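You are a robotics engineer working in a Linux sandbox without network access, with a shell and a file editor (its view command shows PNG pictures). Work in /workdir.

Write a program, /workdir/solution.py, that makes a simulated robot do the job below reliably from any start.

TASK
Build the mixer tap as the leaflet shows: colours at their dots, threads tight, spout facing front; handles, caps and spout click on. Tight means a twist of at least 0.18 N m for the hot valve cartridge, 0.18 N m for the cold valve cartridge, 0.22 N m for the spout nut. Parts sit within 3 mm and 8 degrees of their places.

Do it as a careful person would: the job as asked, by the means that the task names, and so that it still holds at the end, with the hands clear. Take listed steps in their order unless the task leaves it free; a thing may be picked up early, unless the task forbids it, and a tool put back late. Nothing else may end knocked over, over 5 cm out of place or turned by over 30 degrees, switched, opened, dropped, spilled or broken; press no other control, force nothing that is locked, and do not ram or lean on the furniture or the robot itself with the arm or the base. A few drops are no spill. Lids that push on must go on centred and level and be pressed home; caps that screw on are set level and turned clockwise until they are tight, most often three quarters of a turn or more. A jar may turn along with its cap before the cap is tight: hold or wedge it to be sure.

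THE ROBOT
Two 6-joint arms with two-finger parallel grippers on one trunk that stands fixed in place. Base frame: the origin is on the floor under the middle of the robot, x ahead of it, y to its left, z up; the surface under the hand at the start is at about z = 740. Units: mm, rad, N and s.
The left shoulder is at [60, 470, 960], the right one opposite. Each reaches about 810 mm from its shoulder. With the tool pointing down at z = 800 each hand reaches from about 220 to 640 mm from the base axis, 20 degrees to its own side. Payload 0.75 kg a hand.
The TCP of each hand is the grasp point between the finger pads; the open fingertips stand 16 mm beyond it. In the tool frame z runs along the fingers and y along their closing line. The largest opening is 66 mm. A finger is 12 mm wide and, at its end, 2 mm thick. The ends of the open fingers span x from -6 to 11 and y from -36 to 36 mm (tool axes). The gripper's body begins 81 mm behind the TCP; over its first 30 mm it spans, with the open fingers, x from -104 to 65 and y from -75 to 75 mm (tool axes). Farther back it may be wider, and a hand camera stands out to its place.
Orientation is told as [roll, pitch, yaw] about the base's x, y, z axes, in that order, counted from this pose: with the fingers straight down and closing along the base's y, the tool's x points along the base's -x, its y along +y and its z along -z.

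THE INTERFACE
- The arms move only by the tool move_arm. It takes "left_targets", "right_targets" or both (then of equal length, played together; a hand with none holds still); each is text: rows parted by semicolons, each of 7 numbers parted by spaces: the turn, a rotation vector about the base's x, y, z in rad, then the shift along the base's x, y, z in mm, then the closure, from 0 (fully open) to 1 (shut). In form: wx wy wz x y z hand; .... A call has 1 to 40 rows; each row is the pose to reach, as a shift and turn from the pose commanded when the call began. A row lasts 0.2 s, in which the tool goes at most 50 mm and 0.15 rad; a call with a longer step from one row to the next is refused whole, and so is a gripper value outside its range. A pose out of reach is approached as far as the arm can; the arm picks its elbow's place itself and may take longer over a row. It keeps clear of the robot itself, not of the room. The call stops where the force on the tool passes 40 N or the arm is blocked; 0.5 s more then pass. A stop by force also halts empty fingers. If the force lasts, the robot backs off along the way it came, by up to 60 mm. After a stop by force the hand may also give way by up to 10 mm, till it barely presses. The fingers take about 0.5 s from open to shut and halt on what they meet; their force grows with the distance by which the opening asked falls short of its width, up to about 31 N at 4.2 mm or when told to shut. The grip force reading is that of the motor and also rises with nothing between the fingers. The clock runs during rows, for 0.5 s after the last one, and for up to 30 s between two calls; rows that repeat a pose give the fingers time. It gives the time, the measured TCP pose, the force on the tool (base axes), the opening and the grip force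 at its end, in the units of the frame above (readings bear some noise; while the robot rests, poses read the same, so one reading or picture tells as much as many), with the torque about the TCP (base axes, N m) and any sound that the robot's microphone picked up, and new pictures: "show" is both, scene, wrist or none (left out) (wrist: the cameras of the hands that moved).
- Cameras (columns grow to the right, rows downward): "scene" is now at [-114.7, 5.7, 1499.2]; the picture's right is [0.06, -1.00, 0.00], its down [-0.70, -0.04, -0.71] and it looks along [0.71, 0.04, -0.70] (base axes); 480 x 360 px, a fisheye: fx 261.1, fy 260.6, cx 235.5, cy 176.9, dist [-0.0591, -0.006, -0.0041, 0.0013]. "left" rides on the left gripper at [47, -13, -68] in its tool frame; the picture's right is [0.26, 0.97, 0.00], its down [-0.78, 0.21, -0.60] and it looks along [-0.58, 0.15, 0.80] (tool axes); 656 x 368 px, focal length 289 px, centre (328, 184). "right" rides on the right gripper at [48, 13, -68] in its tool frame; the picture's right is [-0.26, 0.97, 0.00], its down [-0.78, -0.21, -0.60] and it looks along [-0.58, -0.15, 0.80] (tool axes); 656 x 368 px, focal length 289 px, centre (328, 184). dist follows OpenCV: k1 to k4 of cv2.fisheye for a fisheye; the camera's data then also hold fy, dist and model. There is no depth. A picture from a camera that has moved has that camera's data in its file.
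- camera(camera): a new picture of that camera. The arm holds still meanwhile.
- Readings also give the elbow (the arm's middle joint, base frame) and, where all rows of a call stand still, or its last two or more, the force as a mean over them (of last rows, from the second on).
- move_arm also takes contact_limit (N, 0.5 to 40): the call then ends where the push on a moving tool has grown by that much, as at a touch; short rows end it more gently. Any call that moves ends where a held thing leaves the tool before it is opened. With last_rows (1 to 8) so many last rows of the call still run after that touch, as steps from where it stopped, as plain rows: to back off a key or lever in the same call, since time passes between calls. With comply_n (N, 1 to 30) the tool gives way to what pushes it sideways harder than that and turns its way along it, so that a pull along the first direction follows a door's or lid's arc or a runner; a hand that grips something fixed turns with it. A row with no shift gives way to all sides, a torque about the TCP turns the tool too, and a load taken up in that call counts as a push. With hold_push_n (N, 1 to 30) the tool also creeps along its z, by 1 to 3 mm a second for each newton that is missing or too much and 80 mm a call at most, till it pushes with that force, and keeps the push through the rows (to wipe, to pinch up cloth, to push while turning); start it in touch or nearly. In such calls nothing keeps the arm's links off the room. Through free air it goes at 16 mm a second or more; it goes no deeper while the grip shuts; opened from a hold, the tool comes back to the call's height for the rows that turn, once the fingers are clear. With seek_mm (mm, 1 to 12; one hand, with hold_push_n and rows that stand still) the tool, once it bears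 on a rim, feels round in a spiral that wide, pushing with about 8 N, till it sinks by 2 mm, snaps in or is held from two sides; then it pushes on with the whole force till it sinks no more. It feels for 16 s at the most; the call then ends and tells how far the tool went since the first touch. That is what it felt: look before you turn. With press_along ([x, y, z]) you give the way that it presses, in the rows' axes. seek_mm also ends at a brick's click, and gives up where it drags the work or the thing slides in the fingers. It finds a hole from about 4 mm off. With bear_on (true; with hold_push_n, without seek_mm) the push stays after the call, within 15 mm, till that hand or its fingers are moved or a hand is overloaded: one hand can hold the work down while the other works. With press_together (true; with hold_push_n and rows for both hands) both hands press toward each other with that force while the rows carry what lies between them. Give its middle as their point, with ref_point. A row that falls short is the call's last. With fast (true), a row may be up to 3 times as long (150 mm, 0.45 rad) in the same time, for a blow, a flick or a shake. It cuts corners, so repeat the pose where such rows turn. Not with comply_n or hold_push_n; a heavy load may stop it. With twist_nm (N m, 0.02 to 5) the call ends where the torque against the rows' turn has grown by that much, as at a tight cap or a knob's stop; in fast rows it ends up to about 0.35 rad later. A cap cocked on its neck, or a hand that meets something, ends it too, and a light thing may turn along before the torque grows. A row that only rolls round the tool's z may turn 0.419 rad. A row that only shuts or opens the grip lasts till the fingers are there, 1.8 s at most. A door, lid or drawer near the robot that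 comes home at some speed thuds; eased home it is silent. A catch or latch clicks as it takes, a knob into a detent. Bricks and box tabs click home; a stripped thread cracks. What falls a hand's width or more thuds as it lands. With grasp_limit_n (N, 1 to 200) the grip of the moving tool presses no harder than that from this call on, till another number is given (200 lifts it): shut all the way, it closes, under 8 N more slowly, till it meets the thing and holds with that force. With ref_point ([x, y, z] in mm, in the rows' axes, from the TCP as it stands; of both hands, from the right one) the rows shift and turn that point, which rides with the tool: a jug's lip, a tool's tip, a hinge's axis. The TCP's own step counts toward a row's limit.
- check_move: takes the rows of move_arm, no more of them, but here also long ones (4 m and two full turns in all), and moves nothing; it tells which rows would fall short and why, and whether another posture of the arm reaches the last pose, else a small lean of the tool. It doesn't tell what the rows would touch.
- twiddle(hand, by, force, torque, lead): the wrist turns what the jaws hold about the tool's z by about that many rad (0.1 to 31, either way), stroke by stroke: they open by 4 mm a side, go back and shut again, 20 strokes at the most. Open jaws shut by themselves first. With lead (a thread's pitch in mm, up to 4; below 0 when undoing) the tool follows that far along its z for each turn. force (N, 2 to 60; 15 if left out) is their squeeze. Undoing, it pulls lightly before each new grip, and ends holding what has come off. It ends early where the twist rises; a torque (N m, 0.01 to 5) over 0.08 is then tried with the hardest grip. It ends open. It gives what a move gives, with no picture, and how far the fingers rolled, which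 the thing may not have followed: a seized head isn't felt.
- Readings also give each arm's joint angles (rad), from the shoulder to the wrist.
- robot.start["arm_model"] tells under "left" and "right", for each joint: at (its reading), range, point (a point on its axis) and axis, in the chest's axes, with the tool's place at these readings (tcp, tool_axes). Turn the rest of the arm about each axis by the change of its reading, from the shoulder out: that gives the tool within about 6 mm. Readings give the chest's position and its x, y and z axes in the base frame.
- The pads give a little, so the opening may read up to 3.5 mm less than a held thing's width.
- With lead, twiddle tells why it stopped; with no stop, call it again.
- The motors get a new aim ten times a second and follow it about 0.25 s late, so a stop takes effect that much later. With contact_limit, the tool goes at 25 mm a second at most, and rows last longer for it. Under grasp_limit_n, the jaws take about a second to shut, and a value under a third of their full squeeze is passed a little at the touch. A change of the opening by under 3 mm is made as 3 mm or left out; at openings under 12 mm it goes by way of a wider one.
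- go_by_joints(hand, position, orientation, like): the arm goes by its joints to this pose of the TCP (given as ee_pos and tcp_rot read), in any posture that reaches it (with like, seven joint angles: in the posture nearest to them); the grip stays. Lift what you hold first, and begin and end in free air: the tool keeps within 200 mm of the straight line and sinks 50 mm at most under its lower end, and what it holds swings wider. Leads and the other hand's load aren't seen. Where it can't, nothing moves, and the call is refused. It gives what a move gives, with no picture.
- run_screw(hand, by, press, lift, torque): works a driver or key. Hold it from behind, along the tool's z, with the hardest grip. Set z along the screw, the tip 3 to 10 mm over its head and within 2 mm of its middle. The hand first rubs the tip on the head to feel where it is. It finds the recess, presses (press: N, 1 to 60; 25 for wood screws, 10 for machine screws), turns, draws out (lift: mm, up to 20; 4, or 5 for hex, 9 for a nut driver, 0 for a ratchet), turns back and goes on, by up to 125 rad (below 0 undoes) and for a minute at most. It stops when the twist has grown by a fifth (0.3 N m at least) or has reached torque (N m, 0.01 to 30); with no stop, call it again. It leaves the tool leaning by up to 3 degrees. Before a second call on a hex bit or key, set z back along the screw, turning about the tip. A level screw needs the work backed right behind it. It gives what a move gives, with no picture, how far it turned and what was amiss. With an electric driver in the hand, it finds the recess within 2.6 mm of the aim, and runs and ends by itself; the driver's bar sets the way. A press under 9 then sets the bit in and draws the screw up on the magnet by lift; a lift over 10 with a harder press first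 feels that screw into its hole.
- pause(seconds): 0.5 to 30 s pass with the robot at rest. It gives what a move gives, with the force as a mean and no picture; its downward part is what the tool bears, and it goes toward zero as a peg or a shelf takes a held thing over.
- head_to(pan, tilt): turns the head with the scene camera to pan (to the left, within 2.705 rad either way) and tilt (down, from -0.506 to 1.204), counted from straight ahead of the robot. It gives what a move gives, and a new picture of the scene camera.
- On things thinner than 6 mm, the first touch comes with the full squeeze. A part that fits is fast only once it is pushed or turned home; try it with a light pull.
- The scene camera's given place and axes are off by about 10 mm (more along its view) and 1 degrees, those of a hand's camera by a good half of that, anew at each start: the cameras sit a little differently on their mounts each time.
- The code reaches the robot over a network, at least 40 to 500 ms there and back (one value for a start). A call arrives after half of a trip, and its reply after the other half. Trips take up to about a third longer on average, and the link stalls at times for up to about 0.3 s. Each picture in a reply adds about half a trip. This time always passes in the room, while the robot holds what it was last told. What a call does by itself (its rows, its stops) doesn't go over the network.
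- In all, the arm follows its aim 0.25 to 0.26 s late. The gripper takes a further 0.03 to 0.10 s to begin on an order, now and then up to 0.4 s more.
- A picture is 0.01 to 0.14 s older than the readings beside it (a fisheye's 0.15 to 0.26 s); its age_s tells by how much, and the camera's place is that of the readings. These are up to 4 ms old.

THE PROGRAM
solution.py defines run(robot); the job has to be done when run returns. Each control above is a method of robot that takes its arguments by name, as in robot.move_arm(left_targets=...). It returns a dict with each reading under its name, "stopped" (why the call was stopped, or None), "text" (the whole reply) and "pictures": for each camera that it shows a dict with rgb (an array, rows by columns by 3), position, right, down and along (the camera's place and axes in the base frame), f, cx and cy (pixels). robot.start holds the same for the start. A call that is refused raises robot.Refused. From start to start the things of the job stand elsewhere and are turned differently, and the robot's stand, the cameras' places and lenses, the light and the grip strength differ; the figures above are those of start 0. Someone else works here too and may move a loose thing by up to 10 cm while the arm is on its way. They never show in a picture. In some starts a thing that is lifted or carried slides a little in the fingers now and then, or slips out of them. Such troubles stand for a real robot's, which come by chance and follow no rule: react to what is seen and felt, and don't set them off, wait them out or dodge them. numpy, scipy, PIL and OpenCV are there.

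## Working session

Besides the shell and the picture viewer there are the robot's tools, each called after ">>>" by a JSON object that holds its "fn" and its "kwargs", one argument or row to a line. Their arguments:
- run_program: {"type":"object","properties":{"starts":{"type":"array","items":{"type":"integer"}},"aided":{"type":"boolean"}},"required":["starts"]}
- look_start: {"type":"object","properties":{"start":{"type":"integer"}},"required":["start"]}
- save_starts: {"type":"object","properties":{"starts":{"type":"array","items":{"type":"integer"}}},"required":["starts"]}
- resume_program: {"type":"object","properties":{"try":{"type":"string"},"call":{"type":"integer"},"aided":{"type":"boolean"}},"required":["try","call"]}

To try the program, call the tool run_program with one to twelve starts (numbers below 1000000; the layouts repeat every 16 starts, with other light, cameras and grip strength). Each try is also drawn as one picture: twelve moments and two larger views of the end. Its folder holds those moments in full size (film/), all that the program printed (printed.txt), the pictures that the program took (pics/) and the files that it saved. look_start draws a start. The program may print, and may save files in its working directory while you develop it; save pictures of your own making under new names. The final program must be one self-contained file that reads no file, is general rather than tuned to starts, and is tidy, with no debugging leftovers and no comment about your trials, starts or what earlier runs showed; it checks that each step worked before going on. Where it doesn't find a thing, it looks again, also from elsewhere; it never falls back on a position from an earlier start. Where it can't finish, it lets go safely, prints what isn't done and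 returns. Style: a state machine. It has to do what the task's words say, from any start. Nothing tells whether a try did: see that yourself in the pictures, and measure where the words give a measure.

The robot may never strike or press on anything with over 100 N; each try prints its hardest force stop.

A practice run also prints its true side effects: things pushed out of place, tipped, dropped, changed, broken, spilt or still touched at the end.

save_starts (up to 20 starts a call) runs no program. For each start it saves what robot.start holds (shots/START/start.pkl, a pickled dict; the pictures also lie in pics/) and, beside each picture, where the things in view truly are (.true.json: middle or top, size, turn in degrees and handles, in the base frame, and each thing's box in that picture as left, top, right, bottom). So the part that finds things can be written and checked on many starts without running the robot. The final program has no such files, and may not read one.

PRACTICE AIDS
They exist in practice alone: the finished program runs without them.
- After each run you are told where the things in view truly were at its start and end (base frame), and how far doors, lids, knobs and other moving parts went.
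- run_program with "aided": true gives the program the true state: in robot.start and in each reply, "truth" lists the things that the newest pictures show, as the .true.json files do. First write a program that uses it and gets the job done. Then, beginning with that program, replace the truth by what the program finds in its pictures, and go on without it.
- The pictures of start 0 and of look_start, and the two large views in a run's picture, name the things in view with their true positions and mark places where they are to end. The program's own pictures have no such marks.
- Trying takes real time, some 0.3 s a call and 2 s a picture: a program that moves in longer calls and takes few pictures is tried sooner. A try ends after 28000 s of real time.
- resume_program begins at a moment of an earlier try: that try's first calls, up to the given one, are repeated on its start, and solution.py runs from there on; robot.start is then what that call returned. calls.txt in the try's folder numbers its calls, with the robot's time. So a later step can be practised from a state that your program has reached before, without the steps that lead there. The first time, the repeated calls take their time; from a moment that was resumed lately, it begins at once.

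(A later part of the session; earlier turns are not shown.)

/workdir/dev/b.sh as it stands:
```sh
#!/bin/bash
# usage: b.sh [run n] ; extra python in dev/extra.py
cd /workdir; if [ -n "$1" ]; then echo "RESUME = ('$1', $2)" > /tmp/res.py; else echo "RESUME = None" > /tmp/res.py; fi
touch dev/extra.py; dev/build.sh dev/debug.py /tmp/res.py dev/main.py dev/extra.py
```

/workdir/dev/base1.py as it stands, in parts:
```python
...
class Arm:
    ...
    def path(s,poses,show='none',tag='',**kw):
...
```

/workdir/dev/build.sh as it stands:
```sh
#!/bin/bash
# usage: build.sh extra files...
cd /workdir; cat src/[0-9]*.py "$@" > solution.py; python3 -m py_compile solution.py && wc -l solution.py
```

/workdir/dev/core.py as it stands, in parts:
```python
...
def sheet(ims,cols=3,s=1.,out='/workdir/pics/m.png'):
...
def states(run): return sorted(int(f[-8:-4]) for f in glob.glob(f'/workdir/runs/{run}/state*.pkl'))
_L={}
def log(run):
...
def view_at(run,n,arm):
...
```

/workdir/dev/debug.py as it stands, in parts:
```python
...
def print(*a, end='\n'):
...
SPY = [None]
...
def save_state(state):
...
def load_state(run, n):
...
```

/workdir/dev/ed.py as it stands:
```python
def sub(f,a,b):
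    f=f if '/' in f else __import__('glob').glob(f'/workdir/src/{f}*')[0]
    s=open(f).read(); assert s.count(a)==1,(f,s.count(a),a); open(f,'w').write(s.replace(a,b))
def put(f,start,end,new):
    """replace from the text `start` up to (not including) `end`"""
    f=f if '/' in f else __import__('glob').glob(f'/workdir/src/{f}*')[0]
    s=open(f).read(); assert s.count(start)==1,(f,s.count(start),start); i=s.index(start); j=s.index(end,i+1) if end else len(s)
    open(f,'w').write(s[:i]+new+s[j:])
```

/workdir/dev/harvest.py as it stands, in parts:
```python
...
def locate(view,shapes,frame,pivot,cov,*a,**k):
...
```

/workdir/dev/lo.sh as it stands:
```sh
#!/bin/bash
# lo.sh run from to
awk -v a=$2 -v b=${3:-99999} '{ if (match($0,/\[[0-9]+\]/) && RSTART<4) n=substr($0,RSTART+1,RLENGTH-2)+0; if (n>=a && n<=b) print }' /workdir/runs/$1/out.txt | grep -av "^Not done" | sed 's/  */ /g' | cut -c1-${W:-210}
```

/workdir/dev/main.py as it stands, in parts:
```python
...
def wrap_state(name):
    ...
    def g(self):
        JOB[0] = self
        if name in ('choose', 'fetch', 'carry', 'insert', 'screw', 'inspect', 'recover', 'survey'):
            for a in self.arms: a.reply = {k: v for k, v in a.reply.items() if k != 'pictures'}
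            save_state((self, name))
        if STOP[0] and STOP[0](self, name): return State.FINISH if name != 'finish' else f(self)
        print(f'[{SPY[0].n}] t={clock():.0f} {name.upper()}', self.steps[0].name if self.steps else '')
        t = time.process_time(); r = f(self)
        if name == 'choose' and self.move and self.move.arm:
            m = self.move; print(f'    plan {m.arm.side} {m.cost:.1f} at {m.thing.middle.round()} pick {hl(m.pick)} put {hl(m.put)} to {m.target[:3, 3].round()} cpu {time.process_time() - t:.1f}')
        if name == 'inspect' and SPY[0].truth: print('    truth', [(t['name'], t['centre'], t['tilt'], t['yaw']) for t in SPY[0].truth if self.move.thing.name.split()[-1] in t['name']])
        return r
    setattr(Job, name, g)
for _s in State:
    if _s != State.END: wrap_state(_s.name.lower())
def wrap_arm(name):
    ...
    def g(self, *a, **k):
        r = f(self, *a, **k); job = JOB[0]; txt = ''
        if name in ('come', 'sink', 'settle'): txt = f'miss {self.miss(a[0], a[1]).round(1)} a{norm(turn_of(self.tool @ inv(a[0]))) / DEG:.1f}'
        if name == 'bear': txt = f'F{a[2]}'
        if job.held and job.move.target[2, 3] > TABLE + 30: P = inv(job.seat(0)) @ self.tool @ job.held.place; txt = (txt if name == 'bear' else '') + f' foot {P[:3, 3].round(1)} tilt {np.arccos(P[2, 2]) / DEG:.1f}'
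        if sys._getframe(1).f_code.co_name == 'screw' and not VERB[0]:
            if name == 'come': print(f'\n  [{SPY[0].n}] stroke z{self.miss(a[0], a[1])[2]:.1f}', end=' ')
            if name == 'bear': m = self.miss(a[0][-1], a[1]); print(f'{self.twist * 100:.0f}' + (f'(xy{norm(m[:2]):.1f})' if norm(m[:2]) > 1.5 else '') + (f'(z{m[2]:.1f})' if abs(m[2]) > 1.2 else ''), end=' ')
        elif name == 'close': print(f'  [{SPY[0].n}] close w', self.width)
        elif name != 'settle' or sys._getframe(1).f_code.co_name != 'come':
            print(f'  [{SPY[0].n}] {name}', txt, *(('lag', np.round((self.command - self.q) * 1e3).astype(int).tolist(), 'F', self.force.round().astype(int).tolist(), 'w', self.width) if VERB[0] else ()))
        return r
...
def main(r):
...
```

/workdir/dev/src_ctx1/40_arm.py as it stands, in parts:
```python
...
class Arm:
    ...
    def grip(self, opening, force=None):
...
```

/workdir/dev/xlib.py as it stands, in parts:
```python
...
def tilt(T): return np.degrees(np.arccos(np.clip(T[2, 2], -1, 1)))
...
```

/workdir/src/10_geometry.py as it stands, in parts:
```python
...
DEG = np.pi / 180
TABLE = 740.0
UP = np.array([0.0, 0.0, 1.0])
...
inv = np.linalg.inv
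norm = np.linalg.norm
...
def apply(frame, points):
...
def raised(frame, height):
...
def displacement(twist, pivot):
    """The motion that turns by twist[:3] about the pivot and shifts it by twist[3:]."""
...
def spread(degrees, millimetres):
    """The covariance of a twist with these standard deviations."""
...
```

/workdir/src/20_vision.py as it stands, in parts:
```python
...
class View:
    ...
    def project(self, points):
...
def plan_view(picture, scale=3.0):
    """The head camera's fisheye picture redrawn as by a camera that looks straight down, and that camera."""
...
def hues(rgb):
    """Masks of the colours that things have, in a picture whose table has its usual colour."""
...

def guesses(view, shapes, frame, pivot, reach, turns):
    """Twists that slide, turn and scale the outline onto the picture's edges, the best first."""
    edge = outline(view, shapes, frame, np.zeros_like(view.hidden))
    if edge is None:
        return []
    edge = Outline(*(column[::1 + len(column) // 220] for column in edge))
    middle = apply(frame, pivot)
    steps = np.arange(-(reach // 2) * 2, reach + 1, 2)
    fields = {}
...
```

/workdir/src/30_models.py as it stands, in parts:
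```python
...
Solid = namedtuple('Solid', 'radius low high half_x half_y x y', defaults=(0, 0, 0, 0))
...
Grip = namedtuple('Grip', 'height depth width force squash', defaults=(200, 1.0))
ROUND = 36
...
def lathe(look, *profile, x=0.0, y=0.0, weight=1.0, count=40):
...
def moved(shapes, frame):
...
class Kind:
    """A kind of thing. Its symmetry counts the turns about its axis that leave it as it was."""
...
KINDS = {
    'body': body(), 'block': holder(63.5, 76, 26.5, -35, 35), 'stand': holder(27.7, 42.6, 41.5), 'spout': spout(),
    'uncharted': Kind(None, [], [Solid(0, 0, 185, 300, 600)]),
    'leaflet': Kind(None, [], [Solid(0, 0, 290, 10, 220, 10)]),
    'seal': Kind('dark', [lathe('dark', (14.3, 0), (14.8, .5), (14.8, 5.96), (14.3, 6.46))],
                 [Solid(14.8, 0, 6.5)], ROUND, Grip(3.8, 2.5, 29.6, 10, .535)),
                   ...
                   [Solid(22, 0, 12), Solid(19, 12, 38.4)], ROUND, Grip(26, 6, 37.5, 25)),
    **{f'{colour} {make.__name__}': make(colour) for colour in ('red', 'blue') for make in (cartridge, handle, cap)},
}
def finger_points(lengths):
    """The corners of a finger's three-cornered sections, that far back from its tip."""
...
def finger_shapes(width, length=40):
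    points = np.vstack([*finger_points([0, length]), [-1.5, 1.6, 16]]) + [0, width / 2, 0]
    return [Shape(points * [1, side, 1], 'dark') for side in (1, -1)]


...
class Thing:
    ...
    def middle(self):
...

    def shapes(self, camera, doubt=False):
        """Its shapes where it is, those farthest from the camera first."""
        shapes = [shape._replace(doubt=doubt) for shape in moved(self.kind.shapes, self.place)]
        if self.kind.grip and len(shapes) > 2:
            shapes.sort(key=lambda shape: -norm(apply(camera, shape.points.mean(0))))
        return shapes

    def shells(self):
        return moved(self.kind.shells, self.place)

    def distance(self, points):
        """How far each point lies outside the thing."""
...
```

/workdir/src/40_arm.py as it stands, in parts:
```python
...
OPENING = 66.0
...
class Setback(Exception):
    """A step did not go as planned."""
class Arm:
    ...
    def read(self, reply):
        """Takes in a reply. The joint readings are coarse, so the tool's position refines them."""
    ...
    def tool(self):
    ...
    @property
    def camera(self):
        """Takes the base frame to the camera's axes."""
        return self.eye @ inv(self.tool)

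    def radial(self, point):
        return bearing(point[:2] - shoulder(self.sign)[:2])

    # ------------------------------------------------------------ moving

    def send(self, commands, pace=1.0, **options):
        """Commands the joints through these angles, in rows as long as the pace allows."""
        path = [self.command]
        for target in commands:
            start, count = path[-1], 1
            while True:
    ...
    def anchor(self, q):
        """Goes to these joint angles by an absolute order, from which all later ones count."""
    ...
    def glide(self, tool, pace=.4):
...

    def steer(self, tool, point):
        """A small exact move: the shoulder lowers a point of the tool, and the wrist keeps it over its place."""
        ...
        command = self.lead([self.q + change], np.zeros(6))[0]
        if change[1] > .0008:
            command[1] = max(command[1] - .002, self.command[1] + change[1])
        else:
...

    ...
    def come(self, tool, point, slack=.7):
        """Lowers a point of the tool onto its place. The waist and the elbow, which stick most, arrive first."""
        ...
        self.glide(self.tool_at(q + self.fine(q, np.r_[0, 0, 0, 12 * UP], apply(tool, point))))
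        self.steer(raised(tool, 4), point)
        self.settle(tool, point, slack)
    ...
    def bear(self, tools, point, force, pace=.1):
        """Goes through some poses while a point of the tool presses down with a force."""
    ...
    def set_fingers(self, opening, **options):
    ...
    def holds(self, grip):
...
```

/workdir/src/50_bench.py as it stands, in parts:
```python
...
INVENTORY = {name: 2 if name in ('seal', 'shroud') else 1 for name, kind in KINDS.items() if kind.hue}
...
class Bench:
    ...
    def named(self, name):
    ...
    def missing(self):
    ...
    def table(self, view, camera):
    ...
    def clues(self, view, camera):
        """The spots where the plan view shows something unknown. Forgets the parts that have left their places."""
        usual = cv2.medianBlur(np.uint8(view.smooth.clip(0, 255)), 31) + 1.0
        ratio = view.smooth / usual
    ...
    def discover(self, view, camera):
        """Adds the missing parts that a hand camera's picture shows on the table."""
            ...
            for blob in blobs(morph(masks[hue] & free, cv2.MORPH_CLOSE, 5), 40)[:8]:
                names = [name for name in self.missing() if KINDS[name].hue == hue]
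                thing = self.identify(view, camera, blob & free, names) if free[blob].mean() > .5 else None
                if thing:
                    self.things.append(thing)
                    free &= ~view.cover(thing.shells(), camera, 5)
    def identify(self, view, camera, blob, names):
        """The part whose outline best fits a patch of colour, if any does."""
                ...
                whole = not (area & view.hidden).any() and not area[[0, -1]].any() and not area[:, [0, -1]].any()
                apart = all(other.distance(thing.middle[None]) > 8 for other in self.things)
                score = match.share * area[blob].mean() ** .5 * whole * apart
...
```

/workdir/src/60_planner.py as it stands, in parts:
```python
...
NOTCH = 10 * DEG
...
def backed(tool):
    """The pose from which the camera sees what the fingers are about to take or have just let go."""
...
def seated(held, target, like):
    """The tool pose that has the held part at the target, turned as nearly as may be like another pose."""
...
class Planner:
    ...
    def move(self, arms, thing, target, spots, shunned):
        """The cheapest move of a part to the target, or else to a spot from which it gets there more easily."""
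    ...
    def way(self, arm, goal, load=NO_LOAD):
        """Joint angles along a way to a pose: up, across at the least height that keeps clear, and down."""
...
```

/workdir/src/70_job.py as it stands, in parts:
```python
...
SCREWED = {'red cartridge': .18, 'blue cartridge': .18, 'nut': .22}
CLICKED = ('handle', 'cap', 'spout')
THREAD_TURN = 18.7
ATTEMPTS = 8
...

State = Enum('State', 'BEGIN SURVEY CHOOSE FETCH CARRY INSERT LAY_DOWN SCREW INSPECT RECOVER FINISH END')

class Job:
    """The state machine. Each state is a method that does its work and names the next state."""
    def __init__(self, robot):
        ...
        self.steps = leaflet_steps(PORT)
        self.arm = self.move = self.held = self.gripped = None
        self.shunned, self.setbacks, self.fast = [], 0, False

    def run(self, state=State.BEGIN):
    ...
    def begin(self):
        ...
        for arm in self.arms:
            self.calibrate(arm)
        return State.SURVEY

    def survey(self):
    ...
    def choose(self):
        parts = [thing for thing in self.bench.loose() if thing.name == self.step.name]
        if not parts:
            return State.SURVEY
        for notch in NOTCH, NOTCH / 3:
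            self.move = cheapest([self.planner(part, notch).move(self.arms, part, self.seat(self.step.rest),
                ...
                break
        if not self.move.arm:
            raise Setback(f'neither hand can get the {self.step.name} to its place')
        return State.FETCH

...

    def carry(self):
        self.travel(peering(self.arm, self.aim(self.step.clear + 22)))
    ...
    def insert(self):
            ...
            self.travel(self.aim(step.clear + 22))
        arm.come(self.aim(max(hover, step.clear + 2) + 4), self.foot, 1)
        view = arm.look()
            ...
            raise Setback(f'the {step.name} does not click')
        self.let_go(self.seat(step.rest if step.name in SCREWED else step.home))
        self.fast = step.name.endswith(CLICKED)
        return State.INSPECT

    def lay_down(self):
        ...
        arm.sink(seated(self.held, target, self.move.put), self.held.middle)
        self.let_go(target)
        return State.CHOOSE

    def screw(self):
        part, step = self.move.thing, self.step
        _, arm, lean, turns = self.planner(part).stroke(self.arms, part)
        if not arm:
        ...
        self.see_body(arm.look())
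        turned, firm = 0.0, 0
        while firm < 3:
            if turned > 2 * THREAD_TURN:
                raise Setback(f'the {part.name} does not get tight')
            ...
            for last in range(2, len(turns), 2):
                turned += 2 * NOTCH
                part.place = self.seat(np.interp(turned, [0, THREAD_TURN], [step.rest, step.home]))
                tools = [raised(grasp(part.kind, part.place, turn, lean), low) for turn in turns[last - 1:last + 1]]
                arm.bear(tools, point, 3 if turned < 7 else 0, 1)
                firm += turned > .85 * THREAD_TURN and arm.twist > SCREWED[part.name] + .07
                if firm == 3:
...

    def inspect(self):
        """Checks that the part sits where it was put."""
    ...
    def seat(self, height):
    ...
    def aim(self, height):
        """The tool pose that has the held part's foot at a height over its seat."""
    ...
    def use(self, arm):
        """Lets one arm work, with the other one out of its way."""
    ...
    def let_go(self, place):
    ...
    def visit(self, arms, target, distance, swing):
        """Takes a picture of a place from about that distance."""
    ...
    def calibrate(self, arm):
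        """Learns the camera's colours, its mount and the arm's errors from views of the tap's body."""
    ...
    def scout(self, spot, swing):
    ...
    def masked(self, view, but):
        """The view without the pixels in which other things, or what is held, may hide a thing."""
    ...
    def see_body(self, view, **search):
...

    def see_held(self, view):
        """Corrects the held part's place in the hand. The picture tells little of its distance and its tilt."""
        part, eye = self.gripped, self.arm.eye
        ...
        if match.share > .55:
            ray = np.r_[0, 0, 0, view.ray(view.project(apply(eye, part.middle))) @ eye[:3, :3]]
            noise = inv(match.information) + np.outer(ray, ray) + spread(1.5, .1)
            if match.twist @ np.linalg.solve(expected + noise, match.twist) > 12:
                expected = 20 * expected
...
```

```bash
cd /workdir/dev; cp -r ../src src_ctx3; cat > /tmp/e.py <<'E'
exec(open('/workdir/dev/ed.py').read())
# models
put('30',"    'seal': Kind(","    **{f'{colour}","""    'seal': Kind('dark', [lathe('dark', (14.25, 0), (14.75, .5), (14.75, 6.2), (14.25, 6.7))],
                 [Solid(14.8, 0, 6.5)], ROUND, Grip(3.8, 2.5, 29.6, 10, .535)),
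    'gland ring': Kind('pale', [lathe('light', (16.85, 0), (16.85, 5.65), weight=.5), lathe('white', (16.8, 5.65)),
                                lathe('grey', (12.4, 5.65))],
                       [Solid(16.8, 0, 5.7)], ROUND, Grip(3.6, 2.3, 33.5, 10)),
    'nut': Kind('pale', [lathe('chrome', (21.95, 0), (21.95, 19), (20.5, 20.4), weight=.5), lathe('steel', (20.5, 20.4)),
                         lathe('chrome', (11.25, 20.4), weight=.5), lathe('hole', (9.7, 18.8))],
                [Solid(22, 0, 20.4)], ROUND, Grip(13, 5, 44, 24)),
    'shroud': Kind('pale', [lathe('chrome', (21.9, 0), (21.9, 2.7), (18.4, 13.1), weight=.4),
                            lathe('chrome', (18.4, 13.1), (18.4, 35), (17.35, 37.4), weight=.6),
                            lathe('steel', (17.35, 37.4), (4.8, 38.9)), lathe('hole', (4.8, 38.9), weight=2)],
                   [Solid(22, 0, 12), Solid(18.5, 12, 38.5)], ROUND, Grip(26, 6, 36.8, 25)),
""")
put('30',"    def shapes(self, camera, doubt=False):","    def shells(self)",'''    def shapes(self, camera, doubt=False):
        """Its shapes where it is. Of a part, the farthest come first and the flat ones last."""
        shapes, lens = self.kind.shapes, inv(camera @ self.place)[:3, 3]
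        if self.kind.grip:
            shapes = sorted(shapes, key=lambda shape: -norm(shape.points.mean(0) - lens) * (np.ptp(shape.points[:, 2]) > 0))
        return [shape._replace(doubt=doubt) for shape in moved(shapes, self.place)]

''')
# bench
put('50',"        usual = cv2.medianBlur","        odd = ","""        green = np.float32(hues(view.rgb)['green'] & self.table(view, camera))[..., None] + np.full(3, 1e-4, np.float32)
        ratio = view.smooth * cv2.GaussianBlur(green, (0, 0), 9) / cv2.GaussianBlur(view.rgb * green + 1e-6, (0, 0), 9)
""")
sub('50',"""                names = [name for name in self.missing() if KINDS[name].hue == hue]
                thing = self.identify(view, camera, blob & free, names) if free[blob].mean() > .5 else None
                if thing:
""","""                names = [name for name in INVENTORY if KINDS[name].hue == hue]
                if free[blob].mean() < .5 or not set(names) & set(self.missing()):
                    continue
                thing = self.identify(view, camera, blob & free, names)
                if thing and thing.name in self.missing():
""")
sub('50',"other.distance(thing.middle[None]) > 8 for","other.distance(thing.middle[None]) > thing.kind.grip.width / 2 - 4 for")
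# arm
sub('40',"    def steer(self, tool, point):","    def steer(self, tool, point, kept=(0, 2)):")
sub('40',"        if change[1] > .0008:","        command[list(kept)] = self.command[list(kept)]\n        if change[1] > .0008:")
sub('40',"self.steer(raised(tool, 4), point)","self.steer(raised(tool, 4), point, kept=())")
# job
sub('70',"LAY_DOWN SCREW INSPECT","LAY_DOWN SCREW ALIGN INSPECT")
sub('70',"""        self.arm = self.move = self.held = self.gripped = None
        self.shunned, self.setbacks, self.fast = [], 0, False
""","""        self.arm = self.move = self.held = self.gripped = self.origin = None
        self.start_step()

    def start_step(self):
        self.shunned, self.setbacks, self.placed, self.turned, self.fast = [], 0, None, 0.0, False
""")
sub('70',"""            self.calibrate(arm)
        return State.SURVEY""","""            self.calibrate(arm)
        self.scout(self.bench.named('stand')[0].middle, 0)
        return State.SURVEY""")
sub('70',"""        if not self.move.arm:
            raise""","""        if not self.move.arm:
            self.bench.things = [thing for thing in self.bench.things if thing.fitted or not thing.kind.hue]
            raise""")
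put('70',"        self.held = self.gripped\n","    def carry(self)","""        self.held, self.origin = self.gripped, part.place
        self.bench.things.remove(part)
        if self.fast:
            return State.ALIGN
        arm.glide(raised(arm.tool, 45 if part.name == 'spout' else 25))
        return State.CARRY if self.move.target[2, 3] > TABLE + 30 else State.LAY_DOWN

""")
sub('70',"arm.come(self.aim(max(hover, step.clear + 2) + 4), self.foot, 1)","arm.come(self.aim(hover + 4), self.foot, 1)")
sub('70',"""        self.let_go(self.seat(step.rest if step.name in SCREWED else step.home))
        self.fast = step.name.endswith(CLICKED)
""","""        self.placed, self.turned, self.fast = self.move.thing, 0.0, step.name.endswith(CLICKED)
        self.let_go(self.seat(step.home if self.fast else step.rest))
""")
sub('70',"""        self.let_go(target)
        return State.CHOOSE
""","""        self.let_go(target)
        return State.CHOOSE if self.setbacks < ATTEMPTS else State.FINISH
""")
sub('70',"""        part, step = self.move.thing, self.step
        _, arm, lean""","""        part, step = self.placed, self.step
        _, arm, lean""")
sub('70',"turned, firm = 0.0, 0","firm = 0")
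sub('70',"if turned > 2 * THREAD_TURN","if self.turned > 2 * THREAD_TURN")
sub('70',"                turned += 2 * NOTCH","                self.turned += 2 * NOTCH")
sub('70',"np.interp(turned,","np.interp(self.turned,")
sub('70',"3 if turned < 7","3 if self.turned < 7")
sub('70',"firm += turned >","firm += self.turned >")
put('70',"    def inspect(self):","    # ------------------------------------------------------------ moving",'''    def align(self):
        """Turns a part that has clicked on till it faces the right way."""
        goal = seated(self.held, self.seat(self.step.home), self.arm.tool)
        self.arm.bear([goal], self.foot, 0)
        self.let_go(self.seat(self.step.home))
        return State.INSPECT

    def inspect(self):
        """Checks that the part sits where it was put."""
        part = self.placed
        error = self.measure(part)
        tolerance = 1.3 if part.name in RINGS else 3
        if error is None or np.abs(error[3:]).max() > tolerance or norm(error[:2]) > 6 * DEG:
            if not self.fast:
                self.placed = None
                if error is None:
                    self.bench.things.remove(part)
                else:
                    part.place = displacement(error, part.middle) @ part.place
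                raise Setback(f'the {part.name} does not sit on the tap')
            print(f'The {part.name} has gone home, but does not look so')
        elif abs(error[2]) > 4 * DEG and self.setbacks < 3:
            self.setbacks += 1
            part.place = displacement(error, part.middle) @ part.place
            return State.CHOOSE
        if part.name in SCREWED and not self.fast:
            return State.SCREW
        part.fitted = True
        self.steps.pop(0)
        self.start_step()
        return State.CHOOSE if self.steps else State.FINISH

    def recover(self):
        """Gets the hand free, and takes up the step again."""
        arm = self.arm
        if not self.bench or not all(arm.calibrated for arm in self.arms):
            return State.BEGIN if self.setbacks < 3 else State.FINISH
        if self.held and self.fast:
            self.let_go(self.seat(self.step.home))
        if self.held and not arm.holds(self.held.kind.grip):
            self.held = None
        if arm:
            if not self.held and arm.width > 5:
                arm.set_fingers(max(arm.opening, min(arm.width + 14, OPENING)))
            if arm.tool[2, 3] < TABLE + 200:
                arm.glide(raised(arm.tool if self.held else backed(arm.tool), 45))
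            if arm.adrift:
                arm.anchor(arm.q)
        if self.held:
            if self.setbacks % 3 and self.move.target[2, 3] > TABLE + 30:
                return State.CARRY
            self.move = self.move._replace(put=self.move.pick, target=self.origin)
            return State.LAY_DOWN
        return State.FINISH if self.setbacks >= ATTEMPTS else State.INSPECT if self.placed else State.SURVEY

    def finish(self):
        for step in self.steps:
            print(f'Not done: the {step.name}')
        if self.held:
            self.arm.glide(seated(self.held, self.origin, self.move.pick))
            self.let_go(self.origin)
        self.use(None)
        return State.END

''')
sub('70',"CLICKED = (","RINGS = ('seal', 'gland ring')\nCLICKED = (")
sub('70',"""            ray = np.r_[0, 0, 0, view.ray(view.project(apply(eye, part.middle))) @ eye[:3, :3]]
            noise = inv(match.information) + np.outer(ray, ray) + spread(1.5, .1)
""","""            noise = uncertainty(match, eye, part.middle)
""")
sub('70',"    def see_held(self, view):",'''    def measure(self, part):
        """The twist that takes a part on the tap from its believed place to its true one, or None if it is not seen."""
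        spin = np.r_[UP * (part.kind.symmetry != ROUND) * 10 * DEG, 0, 0, 0]
        expected = spread([2, 2, .01], 2) + np.outer(spin, spin)
        weights, twists = [], []
        for swing in np.array([50, -50, 0, 90, -90]) * DEG:
            view = self.visit([self.arm] if self.arm else self.arms, part.middle, 170, swing)
            camera = self.arm.camera if self.see_body(view) else None
            if camera is not None:
                match = locate(self.masked(view, part), part.shapes(camera, True), camera, part.middle, expected, 12,
                               spins=spins(part))
                if match.share > .6 and match.count > 15:
                    weights.append(inv(uncertainty(match, camera, part.middle) + spread(0, .2)))
                    twists.append(weights[-1] @ match.twist)
            if len(weights) == 2:
                return np.linalg.solve(sum(weights), sum(twists))
        return None

    def see_held(self, view):''')
sub('20',"def guesses(",'''def uncertainty(match, frame, pivot):
    """The covariance of a small thing's match. One picture tells little of its distance and its tilt."""
    ray = pivot - inv(frame)[:3, 3]
    ray = np.r_[0, 0, 0, ray / norm(ray)]
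    return inv(match.information) + np.outer(ray, ray) + spread(1.5, .1)


def guesses(''')
sub('70','''"""Corrects the held part's place in the hand. The picture tells little of its distance and its tilt."""''','''"""Corrects the held part's place in the hand."""''')
sub('/workdir/dev/main.py',"for _s in State:","""_measure = Job.measure
def measure(self, part):
    e = _measure(self, part); print('    measured', part.name, e if e is None else (np.round(e[:3] / DEG, 1), np.round(e[3:], 1))); return e
Job.measure = measure
for _s in State:""")
sub('/workdir/dev/main.py',"            save_state((self, name))","            if not os.path.exists(f'state{SPY[0].n:04d}.pkl'): save_state((self, name))")
sub('/workdir/dev/main.py',"if name in ('come', 'sink', 'settle'):","if name == 'press': txt = str(r)\n        if name in ('come', 'sink', 'settle'):")
sub('/workdir/dev/main.py',"(txt if name == 'bear' else '')","(txt if name in ('bear', 'press') else '')")
E
python3 /tmp/e.py && ./b.sh; cat > t56.py <<'E'
exec(open('/workdir/dev/core.py').read())
for run in sorted(glob.glob('/workdir/runs/035_*')):
    run=run.split('/')[-1]; job,_=load_state(run,states(run)[0]); L=log(run); n=[k for k in L if L[k]['name']=='head_to'][1]
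    p=dict(L[n]['d']['pictures']['scene']); p['rgb']=cv2.imdecode(p['rgb'],1)
    v,c=plan_view(p); C=job.bench.clues(v,c); T=np.array([t['centre'] for t in L[n]['d']['truth'] if 'spout' not in t['name'] or 'nut' in t['name']])
    print(run,len(C),len(T),'worst',[round(min(norm((c-t)[:2]) for c in C)) for t in T]); _L.clear()
job,_=load_state('035_start2',states('035_start2')[0]); arm=load_state('035_start2',states('035_start2')[1])[0].arms[0]
for n in 36,59:
  for arm in load_state('035_start2',states('035_start2')[1])[0].arms:
    if arm.side not in log('035_start2')[n]['d']['pictures']: continue
    v=view_at('035_start2',n,arm); job.bench.discover(v,arm.camera)
E
python3 t56.py; cat out.txt 2>/dev/null | tail -3
```

```text
1761 solution.py
035_start0 13 10 worst [30, 14, 15, 19, 29, 16, 29, 12, 15, 12]
035_start1 12 10 worst [11, 17, 15, 7, 7, 7, 8, 8, 5, 10]
035_start13 12 11 worst [18, 22, 43, 20, 31, 12, 15, 21, 19, 18, 25]
035_start2 12 12 worst [14, 52, 4, 24, 12, 18, 27, 18, 14, 4, 16, 14]
035_start4 12 11 worst [1, 26, 4, 17, 3, 12, 6, 14, 8, 10, 3]
035_start7 12 11 worst [30, 19, 26, 22, 22, 17, 17, 21, 18, 16, 19]Traceback (most recent call last):
  File "/workdir/dev/t56.py", line 11, in <module>
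    v=view_at('035_start2',n,arm); job.bench.discover(v,arm.camera)
                                   ~~~~~~~~~~~~~~~~~~^^^^^^^^^^^^^^
  File "<string>", line 51, in discover
AttributeError: 'NoneType' object has no attribute 'n'
```

```bash
cd /workdir/dev; sed -i 's/job.bench.discover(v,arm.camera)/_discover(job.bench,v,arm.camera); print(n,[(t.name,t.middle.round().tolist()) for t in job.bench.loose()])/; s/^for run in sorted(glob.glob(.\/workdir\/runs\/035_\*.)):/for run in []:/' t56.py; python3 t56.py; sed -i 's/^exec(open(.\/workdir\/dev\/debug.py.).read()); locate=_locate;/&Bench.discover=_discover;/' core.py
```

```text
36 [('spout', [591.0, -263.0, 846.0]), ('blue cap', [607.0, -44.0, 745.0]), ('nut', [704.0, -190.0, 753.0])]
59 [('spout', [591.0, -263.0, 846.0]), ('blue cap', [607.0, -44.0, 745.0]), ('nut', [704.0, -190.0, 753.0]), ('red cap', [599.0, 67.0, 745.0])]
```

>>> {"fn": "run_program", "kwargs": {
  "starts": [0,2,3,6,7,13],
  "aided": true
}}

```text
start 0: the program ran to its end; ended at 419 s after 176 calls; force stops 0; side effects: none; picture: runs/036_start0/film.png
truly, at the start (base frame, mm): valve seal middle [314.0, 230.0, 743.0], turned -159.0 degrees; chrome shroud middle [598.0, 248.0, 759.0], turned -87.0 degrees; valve seal middle [335.0, 144.0, 743.0], turned 151.0 degrees; chrome shroud middle [291.0, -142.0, 759.0], turned -52.0 degrees; nylon gland ring middle [474.0, 325.0, 743.0], turned 135.0 degrees; spout nut middle [617.0, -309.0, 750.0], turned -172.0 degrees; swan neck spout middle [539.0, -210.0, 835.0], turned -90.0 degrees; hot valve cartridge middle [645.0, 377.0, 753.0], turned 123.0 degrees; cold valve cartridge middle [414.0, 149.0, 757.0], turned 141.0 degrees; hot cross handle middle [644.0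, 101.0, 755.0], turned -165.0 degrees; cold cross handle middle [334.0, -47.0, 755.0], turned 126.0 degrees; cold index cap middle [370.0, 92.0, 746.0], turned -59.0 degrees
truly, at the end (base frame, mm): 
left ['seal', 'seal', 'red cartridge', 'blue cartridge', 'gland ring', 'nut', 'shroud', 'shroud', 'red handle', 'blue handle', 'red cap', 'blue cap', 'spout'] clock 419
real 288 cpu 63 calls 176

start 2: the program ran to its end; ended at 464 s after 160 calls; force stops 0; side effects: none; picture: runs/036_start2/film.png
truly, at the start (base frame, mm): valve seal middle [429.0, 345.0, 743.0], turned 142.0 degrees; chrome shroud middle [647.0, 362.0, 759.0], turned -46.0 degrees; valve seal middle [427.0, -137.0, 743.0], turned 47.0 degrees; chrome shroud middle [370.0, -253.0, 759.0], turned 178.0 degrees; nylon gland ring middle [520.0, -179.0, 743.0], turned -3.0 degrees; spout nut middle [698.0, -201.0, 750.0], turned -91.0 degrees; swan neck spout middle [539.0, -260.0, 835.0], turned -90.0 degrees; hot valve cartridge middle [444.0, 434.0, 753.0], turned 127.0 degrees; cold valve cartridge middle [506.0, 208.0, 753.0], turned 150.0 degrees; hot cross handle middle [333.0, 201.0, 755.0], turned -49.0 degrees; cold cross handle middle [283.0, -227.0, 755.0], turned -32.0 degrees; hot index cap middle [590.0, 57.0, 746.0], turned -103.0 degrees; cold index cap middle [599.0, -54.0, 746.0], turned -41.0 degrees
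truly, at the end (base frame, mm): valve seal middle [490.0, 126.0, 790.0], turned 80.0 degrees; chrome shroud middle [647.0, 362.0, 759.0], turned -46.0 degrees; valve seal middle [427.0, -137.0, 743.0], turned 47.0 degrees; chrome shroud middle [370.0, -253.0, 759.0], turned 178.0 degrees; nylon gland ring middle [520.0, -179.0, 743.0], turned -3.0 degrees; spout nut middle [698.0, -201.0, 750.0], turned -91.0 degrees; swan neck spout middle [539.0, -260.0, 835.0], turned -90.0 degrees; hot valve cartridge middle [444.0, 434.0, 753.0], turned 127.0 degrees; cold valve cartridge middle [506.0, 208.0, 753.0], turned 150.0 degrees; hot cross handle middle [333.0, 201.0, 755.0], turned -49.0 degrees; cold cross handle middle [283.0, -227.0, 755.0], turned -32.0 degrees; hot index cap middle [590.0, 57.0, 746.0], turned -103.0 degrees
left ['seal', 'seal', 'red cartridge', 'blue cartridge', 'gland ring', 'nut', 'shroud', 'shroud', 'red handle', 'blue handle', 'red cap', 'blue cap', 'spout'] clock 464
real 295 cpu 69 calls 160

start 3: the program ran to its end; ended at 644 s after 245 calls; force stops 0; side effects: none; picture: runs/036_start3/film.png
truly, at the start (base frame, mm): valve seal middle [289.0, 185.0, 743.0], turned 174.0 degrees; chrome shroud middle [312.0, 5.0, 759.0], turned -98.0 degrees; valve seal middle [393.0, 41.0, 743.0], turned 17.0 degrees; chrome shroud middle [427.0, -182.0, 759.0], turned -141.0 degrees; nylon gland ring middle [419.0, 288.0, 743.0], turned -18.0 degrees; spout nut middle [367.0, 149.0, 750.0], turned -75.0 degrees; swan neck spout middle [539.0, -260.0, 835.0], turned -90.0 degrees; hot valve cartridge middle [595.0, 383.0, 753.0], turned 85.0 degrees; cold valve cartridge middle [577.0, 21.0, 753.0], turned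 3.0 degrees; hot cross handle middle [624.0, 150.0, 755.0], turned -142.0 degrees; cold cross handle middle [287.0, -266.0, 755.0], turned -20.0 degrees; hot index cap middle [627.0, 225.0, 746.0], turned -112.0 degrees; cold index cap middle [527.0, -165.0, 746.0], turned 125.0 degrees
truly, at the end (base frame, mm): valve seal middle [490.0, 126.0, 797.0], turned 78.0 degrees; chrome shroud middle [312.0, 5.0, 759.0], turned -98.0 degrees; valve seal middle [490.0, 126.0, 790.0], turned 30.0 degrees; chrome shroud middle [427.0, -182.0, 759.0], turned -141.0 degrees; spout nut middle [367.0, 149.0, 750.0], turned -75.0 degrees; swan neck spout middle [539.0, -260.0, 835.0], turned -90.0 degrees; hot valve cartridge middle [595.0, 383.0, 753.0], turned 85.0 degrees; cold valve cartridge middle [577.0, 21.0, 753.0], turned 3.0 degrees; hot cross handle middle [624.0, 150.0, 755.0], turned -142.0 degrees; cold cross handle middle [287.0, -266.0, 755.0], turned -20.0 degrees; cold index cap middle [527.0, -165.0, 746.0], turned 125.0 degrees
left ['seal', 'red cartridge', 'blue cartridge', 'gland ring', 'nut', 'shroud', 'shroud', 'red handle', 'blue handle', 'red cap', 'blue cap', 'spout'] clock 644
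real 372 cpu 45 calls 245

start 6: the program ran to its end; ended at 481 s after 191 calls; force stops 1, the hardest at 47 N; side effects: none; picture: runs/036_start6/film.png
truly, at the start (base frame, mm): valve seal middle [573.0, 165.0, 743.0], turned -28.0 degrees; chrome shroud middle [439.0, 282.0, 759.0], turned 96.0 degrees; chrome shroud middle [482.0, -199.0, 759.0], turned 45.0 degrees; nylon gland ring middle [368.0, 86.0, 743.0], turned -171.0 degrees; spout nut middle [645.0, 105.0, 750.0], turned 173.0 degrees; swan neck spout middle [539.0, -310.0, 835.0], turned -90.0 degrees; hot valve cartridge middle [308.0, 104.0, 753.0], turned -139.0 degrees; cold valve cartridge middle [372.0, 219.0, 753.0], turned 75.0 degrees; hot cross handle middle [667.0, 306.0, 755.0], turned 137.0 degrees; cold cross handle middle [287.0, -253.0, 755.0], turned 136.0 degrees; hot index cap middle [589.0, -6.0, 746.0], turned -49.0 degrees; cold index cap middle [623.0, -420.0, 746.0], turned 91.0 degrees
truly, at the end (base frame, mm): valve seal middle [599.0, 39.0, 743.0], turned 49.0 degrees; chrome shroud middle [439.0, 282.0, 759.0], turned 96.0 degrees; valve seal middle [490.0, 76.0, 790.0], turned -153.0 degrees; chrome shroud middle [482.0, -199.0, 759.0], turned 45.0 degrees; nylon gland ring middle [368.0, 86.0, 743.0], turned -171.0 degrees; spout nut middle [645.0, 105.0, 750.0], turned 173.0 degrees; swan neck spout middle [539.0, -310.0, 835.0], turned -90.0 degrees; hot valve cartridge middle [308.0, 104.0, 753.0], turned -139.0 degrees; cold valve cartridge middle [372.0, 219.0, 753.0], turned 75.0 degrees; hot cross handle middle [667.0, 306.0, 755.0], turned 137.0 degrees; cold cross handle middle [287.0, -253.0, 755.0], turned 136.0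 degrees; hot index cap middle [589.0, -6.0, 746.0], turned -49.0 degrees
left ['seal', 'seal', 'red cartridge', 'blue cartridge', 'gland ring', 'nut', 'shroud', 'shroud', 'red handle', 'blue handle', 'red cap', 'blue cap', 'spout'] clock 481
real 318 cpu 58 calls 191

start 7: the program ran to its end; ended at 414 s after 160 calls; force stops 0; side effects: none; picture: runs/036_start7/film.png
truly, at the start (base frame, mm): chrome shroud middle [549.0, 184.0, 759.0], turned 38.0 degrees; valve seal middle [351.0, -116.0, 743.0], turned 22.0 degrees; chrome shroud middle [511.0, -94.0, 759.0], turned 134.0 degrees; nylon gland ring middle [572.0, 37.0, 743.0], turned -131.0 degrees; spout nut middle [587.0, -137.0, 750.0], turned 96.0 degrees; swan neck spout middle [489.0, -260.0, 835.0], turned -90.0 degrees; hot valve cartridge middle [319.0, 97.0, 753.0], turned 3.0 degrees; cold valve cartridge middle [298.0, 259.0, 753.0], turned -9.0 degrees; hot cross handle middle [282.0, 388.0, 755.0], turned 84.0 degrees; cold cross handle middle [425.0, -155.0, 755.0], turned 180.0 degrees; cold index cap middle [393.0, -232.0, 746.0], turned -34.0 degrees
truly, at the end (base frame, mm): valve seal middle [441.0, 126.0, 790.0], turned 179.0 degrees; chrome shroud middle [549.0, 184.0, 759.0], turned 38.0 degrees; chrome shroud middle [511.0, -94.0, 759.0], turned 134.0 degrees; nylon gland ring middle [572.0, 37.0, 743.0], turned -131.0 degrees; spout nut middle [587.0, -137.0, 750.0], turned 96.0 degrees; swan neck spout middle [489.0, -260.0, 835.0], turned -90.0 degrees; hot valve cartridge middle [319.0, 97.0, 753.0], turned 3.0 degrees; cold valve cartridge middle [298.0, 259.0, 753.0], turned -9.0 degrees; hot cross handle middle [282.0, 388.0, 755.0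], turned 84.0 degrees; cold cross handle middle [425.0, -155.0, 755.0], turned 180.0 degrees
left ['seal', 'seal', 'red cartridge', 'blue cartridge', 'gland ring', 'nut', 'shroud', 'shroud', 'red handle', 'blue handle', 'red cap', 'blue cap', 'spout'] clock 414
real 254 cpu 52 calls 160

start 13: the program ran to its end; ended at 460 s after 157 calls; force stops 0; side effects: none; picture: runs/036_start13/film.png
truly, at the start (base frame, mm): valve seal middle [505.0, -177.0, 743.0], turned -157.0 degrees; chrome shroud middle [365.0, 97.0, 759.0], turned -44.0 degrees; valve seal middle [305.0, -213.0, 743.0], turned 99.0 degrees; chrome shroud middle [474.0, -281.0, 759.0], turned 16.0 degrees; nylon gland ring middle [648.0, 129.0, 743.0], turned 132.0 degrees; spout nut middle [663.0, -112.0, 750.0], turned -142.0 degrees; swan neck spout middle [589.0, -310.0, 835.0], turned -90.0 degrees; hot valve cartridge middle [472.0, 368.0, 753.0], turned -177.0 degrees; cold valve cartridge middle [427.0, 195.0, 753.0], turned 94.0 degrees; hot cross handle middle [598.0, 405.0, 755.0], turned -8.0 degrees; cold cross handle middle [355.0, -95.0, 755.0], turned 118.0 degrees; hot index cap middle [517.0, 240.0, 746.0], turned -15.0 degrees; cold index cap middle [681.0, -242.0, 746.0], turned 48.0 degrees
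truly, at the end (base frame, mm): chrome shroud middle [365.0, 97.0, 759.0], turned -44.0 degrees; valve seal middle [539.0, 76.0, 790.0], turned -86.0 degrees; chrome shroud middle [474.0, -281.0, 759.0], turned 16.0 degrees; nylon gland ring middle [648.0, 129.0, 743.0], turned 132.0 degrees; spout nut middle [663.0, -112.0, 750.0], turned -142.0 degrees; swan neck spout middle [589.0, -310.0, 835.0], turned -90.0 degrees; hot valve cartridge middle [472.0, 368.0, 753.0], turned -177.0 degrees; cold valve cartridge middle [427.0, 195.0, 753.0], turned 94.0 degrees; hot cross handle middle [598.0, 405.0, 755.0], turned -8.0 degrees; cold cross handle middle [355.0, -95.0, 755.0], turned 118.0 degrees; hot index cap middle [517.0, 240.0, 746.0], turned -15.0 degrees
left ['seal', 'seal', 'red cartridge', 'blue cartridge', 'gland ring', 'nut', 'shroud', 'shroud', 'red handle', 'blue handle', 'red cap', 'blue cap', 'spout'] clock 460
real 288 cpu 63 calls 157
```

```bash
cd /workdir/dev; grep -a -A12 -m1 "INSPECT seal" ../runs/036_start2/out.txt | cut -c1-150; n=$(grep -a -m1 "INSPECT seal" ../runs/036_start2/out.txt | sed 's/^\[\([0-9]*\)\].*/\1/'); python3 sh.py 036_start2 $((n+2))_1 $((n+4))_1 -c 2; grep -a "stopped" ../runs/036_start6/out.txt | cut -c1-200; grep -a "measured" ../runs/036_start3/out.txt
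```

```text
[66] t=167 INSPECT seal
  [68] fit see_body 0.99 376 r[-0.1  0.2  0.1] t[ 0.  -0.1  0. ]
  [68] fit measure 1.00 42 r[-0.2  0.3 -0. ] t[-0.3 -0.5 -2.1]
  [70] fit see_body 0.99 445 r[ 0.1 -0.  -0.1] t[-0.3  0.3  0. ]
  [70] fit measure 0.90 38 r[0.  0.2 0. ] t[ 0.1  0.3 -2.4]
    measured seal (array([ 0. ,  0.1, -0. ]), array([ 0.1, -0.2, -3.3]))
INSPECT: the seal does not sit on the tap
[70] t=176 RECOVER seal
[72] t=181 SURVEY seal
  [76] fit see_body 0.00 0 r[0. 0. 0.] t[0. 0. 0.]
  [76] found [('shroud', [655.0, 371.0, 766.0])] 0.3
[76] t=196 CHOOSE seal
    plan left 0.7 at [497. 136. 790.] pick h-40 l10 put h-40 l10 to [497. 137. 790.] cpu 5.4
2 (368, 1312, 3)
  [96] ~~ stopped in row 6 (left hand): the force on the tool passed its limit at 47 N (the readings are from after the stop); the commanded pose is now the measured one
INSERT: the left arm was stopped: stopped in row 6 (left hand): the force on the tool passed its limit at 47 N (the readings are from after the stop); the commanded pose is now the measured one
  [156] ~~ stopped in row 1 (left hand): the held thing left the tool; the commanded pose is now the measured one
FETCH: the left arm was stopped: stopped in row 1 (left hand): the held thing left the tool; the commanded pose is now the measured one
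    measured seal (array([ 0.6, -0.1, -0. ]), array([-0.2, -0. , -3.4]))
    measured seal (array([-0.1, -0.3, -0. ]), array([-1.3, -0.1, -0. ]))
```

View /workdir/pics/m.png

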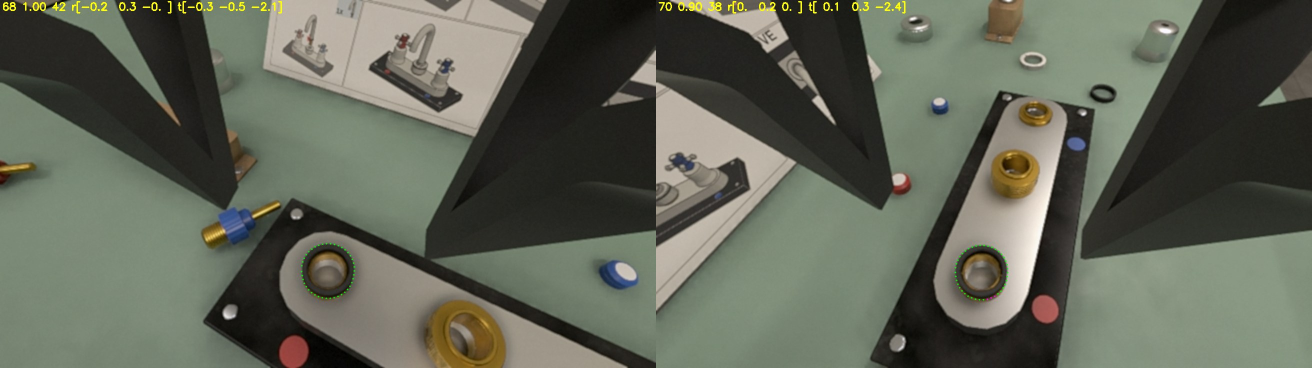

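```bash
cd /workdir/dev; ./lo.sh 036_start6 74 100 | cut -c1-140 | head -30
```

```text
 [75] fit see_body 0.81 65 r[ 0. -0. -0.1] t[ 0.5 0.5 -0.4]
 [75] fit see_part 1.00 60 r[ 0. -0. -0.] t[-0.3 -0.4 0.1]
 [78] come miss [-0.7 1. -1.7] a0.2
 [79] close w 14.6
[80] t=199 CARRY seal
 [82] fit see_held 0.93 37 r[ 0.1 -3. 0.6] t[-1.2 0.3 1.9]
 [82] fit see_body 0.51 237 r[0.1 0.2 0.2] t[-0.5 0.1 -0.1]
[82] t=202 INSERT seal
 [85] come foot [ 0.4 0.4 55. ] tilt 0.2
 [86] fit see_held 0.70 30 r[ 0.2 -3.6 0.7] t[0.1 0. 0.2]
 [86] fit see_body 0.56 241 r[-0. -0. 0.] t[0.2 0. 0. ]
 [86] sink foot [-0.5 0.9 55.7] tilt 0.4
 [92] settle foot [-0.1 0. 52. ] tilt 0.3
 [94] sink foot [ 0.3 -0.2 52.7] tilt 0.5
 [96] ~~ stops so far: 1, the hardest at 47 N
 [96] ~~ stopped in row 6 (left hand): the force on the tool passed its limit at 47 N (the readings are from after the stop); the commanded 
INSERT: the left arm was stopped: stopped in row 6 (left hand): the force on the tool passed its limit at 47 N (the readings are from after 
[96] t=224 RECOVER seal
 [97] ~~ stops so far: 1, the hardest at 47 N
 [98] ~~ stops so far: 1, the hardest at 47 N
 [99] ~~ stops so far: 1, the hardest at 47 N
[99] t=233 INSPECT seal
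 [100] ~~ stops so far: 1, the hardest at 47 N
```

```bash
cd /workdir/dev; python3 tr.py 036_start6 85 97; python3 sh.py 036_start6 86_0 -c 1 -s .6
```

```text
85 [ 0.4  0.4 55. ] tilt [-0.2  0.1] dq [  2  20   0   0 -14   5] F [-4  4  1] w 14.3 206.5 
87 [ 1.6 -0.7 53.2] tilt [-0.4  0.3] dq [ 0  5 -2  0 -8  0] F [-5  5  3] w 14.3 208.1 
88 [ 1.7 -0.7 53.1] tilt [-0.4  0.3] dq [0 0 0 0 0 0] F [-7  7  3] w 14.3 209.2 
89 [ 1.5 -0.8 52.8] tilt [-0.3  0.4] dq [-1  1 -2  3  1 -2] F [-5  5 10] w 14.3 210.3 
90 [ 1.4 -0.8 53. ] tilt [-0.2  0.3] dq [ 0  0 -1  0  2  0] F [-4  3  4] w 14.3 211.4 
91 [ 1.4 -0.8 53. ] tilt [-0.2  0.3] dq [0 0 0 0 0 0] F [-3  3  5] w 14.3 212.5 
92 [ 0.9 -0.5 51.3] tilt [-0.1  0.2] dq [ 0  4 -2  0  2  0] F [-4  4 13] w 14.6 213.7 
93 [ 0.9 -0.7 52.1] tilt [-0.1  0.2] dq [ 0 -2  0  0  0  0] F [-6  4 10] w 14.3 214.8 
94 [ 1.3 -0.7 52. ] tilt [-0.3  0.1] dq [ 1  0  0 -5 -2  4] F [-5  5 15] w 14.3 215.9 
95 [ 0.9 -1.  51.3] tilt [-0.2  0.2] dq [ 0  1  0  4  0 -5] F [-4  5 14] w 18.9 221.8 
96 [ 0.5  0.3 53.3] tilt [0.4 0.5] dq [-5 -5  2 12  6 -4] F [ 4 -3 -2] w 20.1 223.7 
97 [ 0.7  0.3 53.2] tilt [-0.1 -0. ] dq [  4   0   1 -14  -2   2] F [ 2 -3  1] w 20.1 229.6 
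1 (442, 787, 3)
```

View /workdir/pics/m.png

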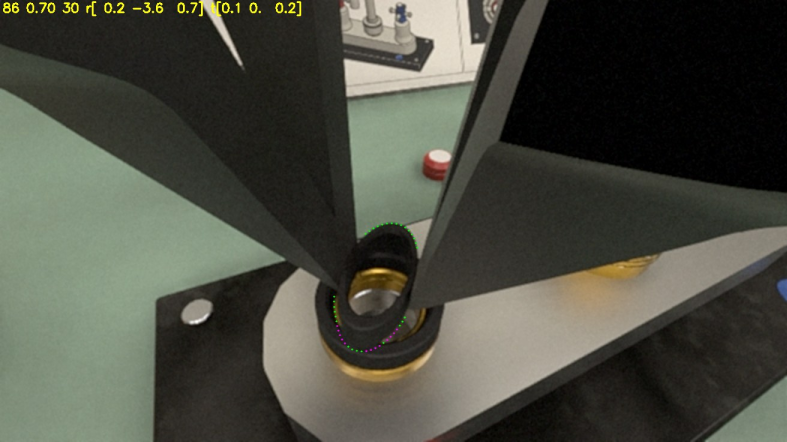

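```bash
cd /workdir/dev; python3 sh.py 036_start6 82_1 86_1 -c 2 -s .6 --crop 250,200,1312,736; for s in 0 2 3 6 7 13; do grep -a "fit see_body" ../runs/036_start$s/out.txt | awk '$5>60{print $4}' | sort -n | awk '{a[NR]=$1} END{print a[1],a[int(NR/10)+1],a[int(NR/2)]}'; done
```

```text
2 (322, 1274, 3)
0.85 0.87 0.96
0.89 0.93 0.98
0.79 0.92 0.97
0.51 0.59 0.97
0.75 0.84 0.99
0.71 0.83 0.96
```

View /workdir/pics/m.png

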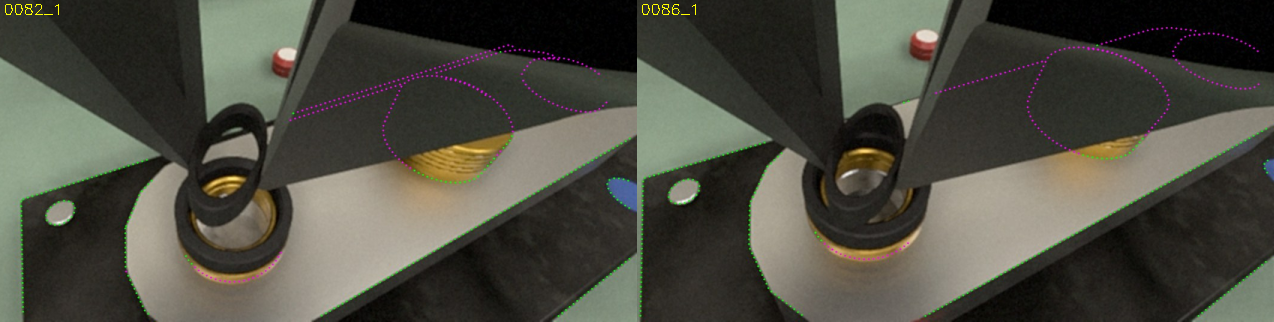

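```bash
cd /workdir/dev; cat > /tmp/e.py <<'E'
exec(open('/workdir/dev/ed.py').read())
sub('30',"*finger_points([0, length])","*finger_points(np.linspace(0, length, 16))")
sub('70',"self.seat(step.home if self.fast else step.rest)","self.seat(step.rest if step.name in SCREWED else step.home)")
sub('70',"""        if not parts:
            return State.SURVEY
""","""        parts = [part for part in parts if norm((part.middle - self.seat(0)[:3, 3])[:2]) < 30] or parts
        if not parts:
            return State.SURVEY
""")
E
python3 /tmp/e.py && ./b.sh; python3 - <<'E'
exec(open('/workdir/dev/core.py').read())
ims=[]
for n,s in (86,82),(68,None):
    job,_=load_state('036_start6',82); arm=job.arm
    v=view_at('036_start6',n if s else 75,arm); im=v.rgb.clip(0,255).astype(np.uint8); im[v.hidden]=im[v.hidden]//2+[100,0,0]; ims.append(im[::-1,::-1])
sheet(ims,2,.8)
E
```

```text
1762 solution.py
```

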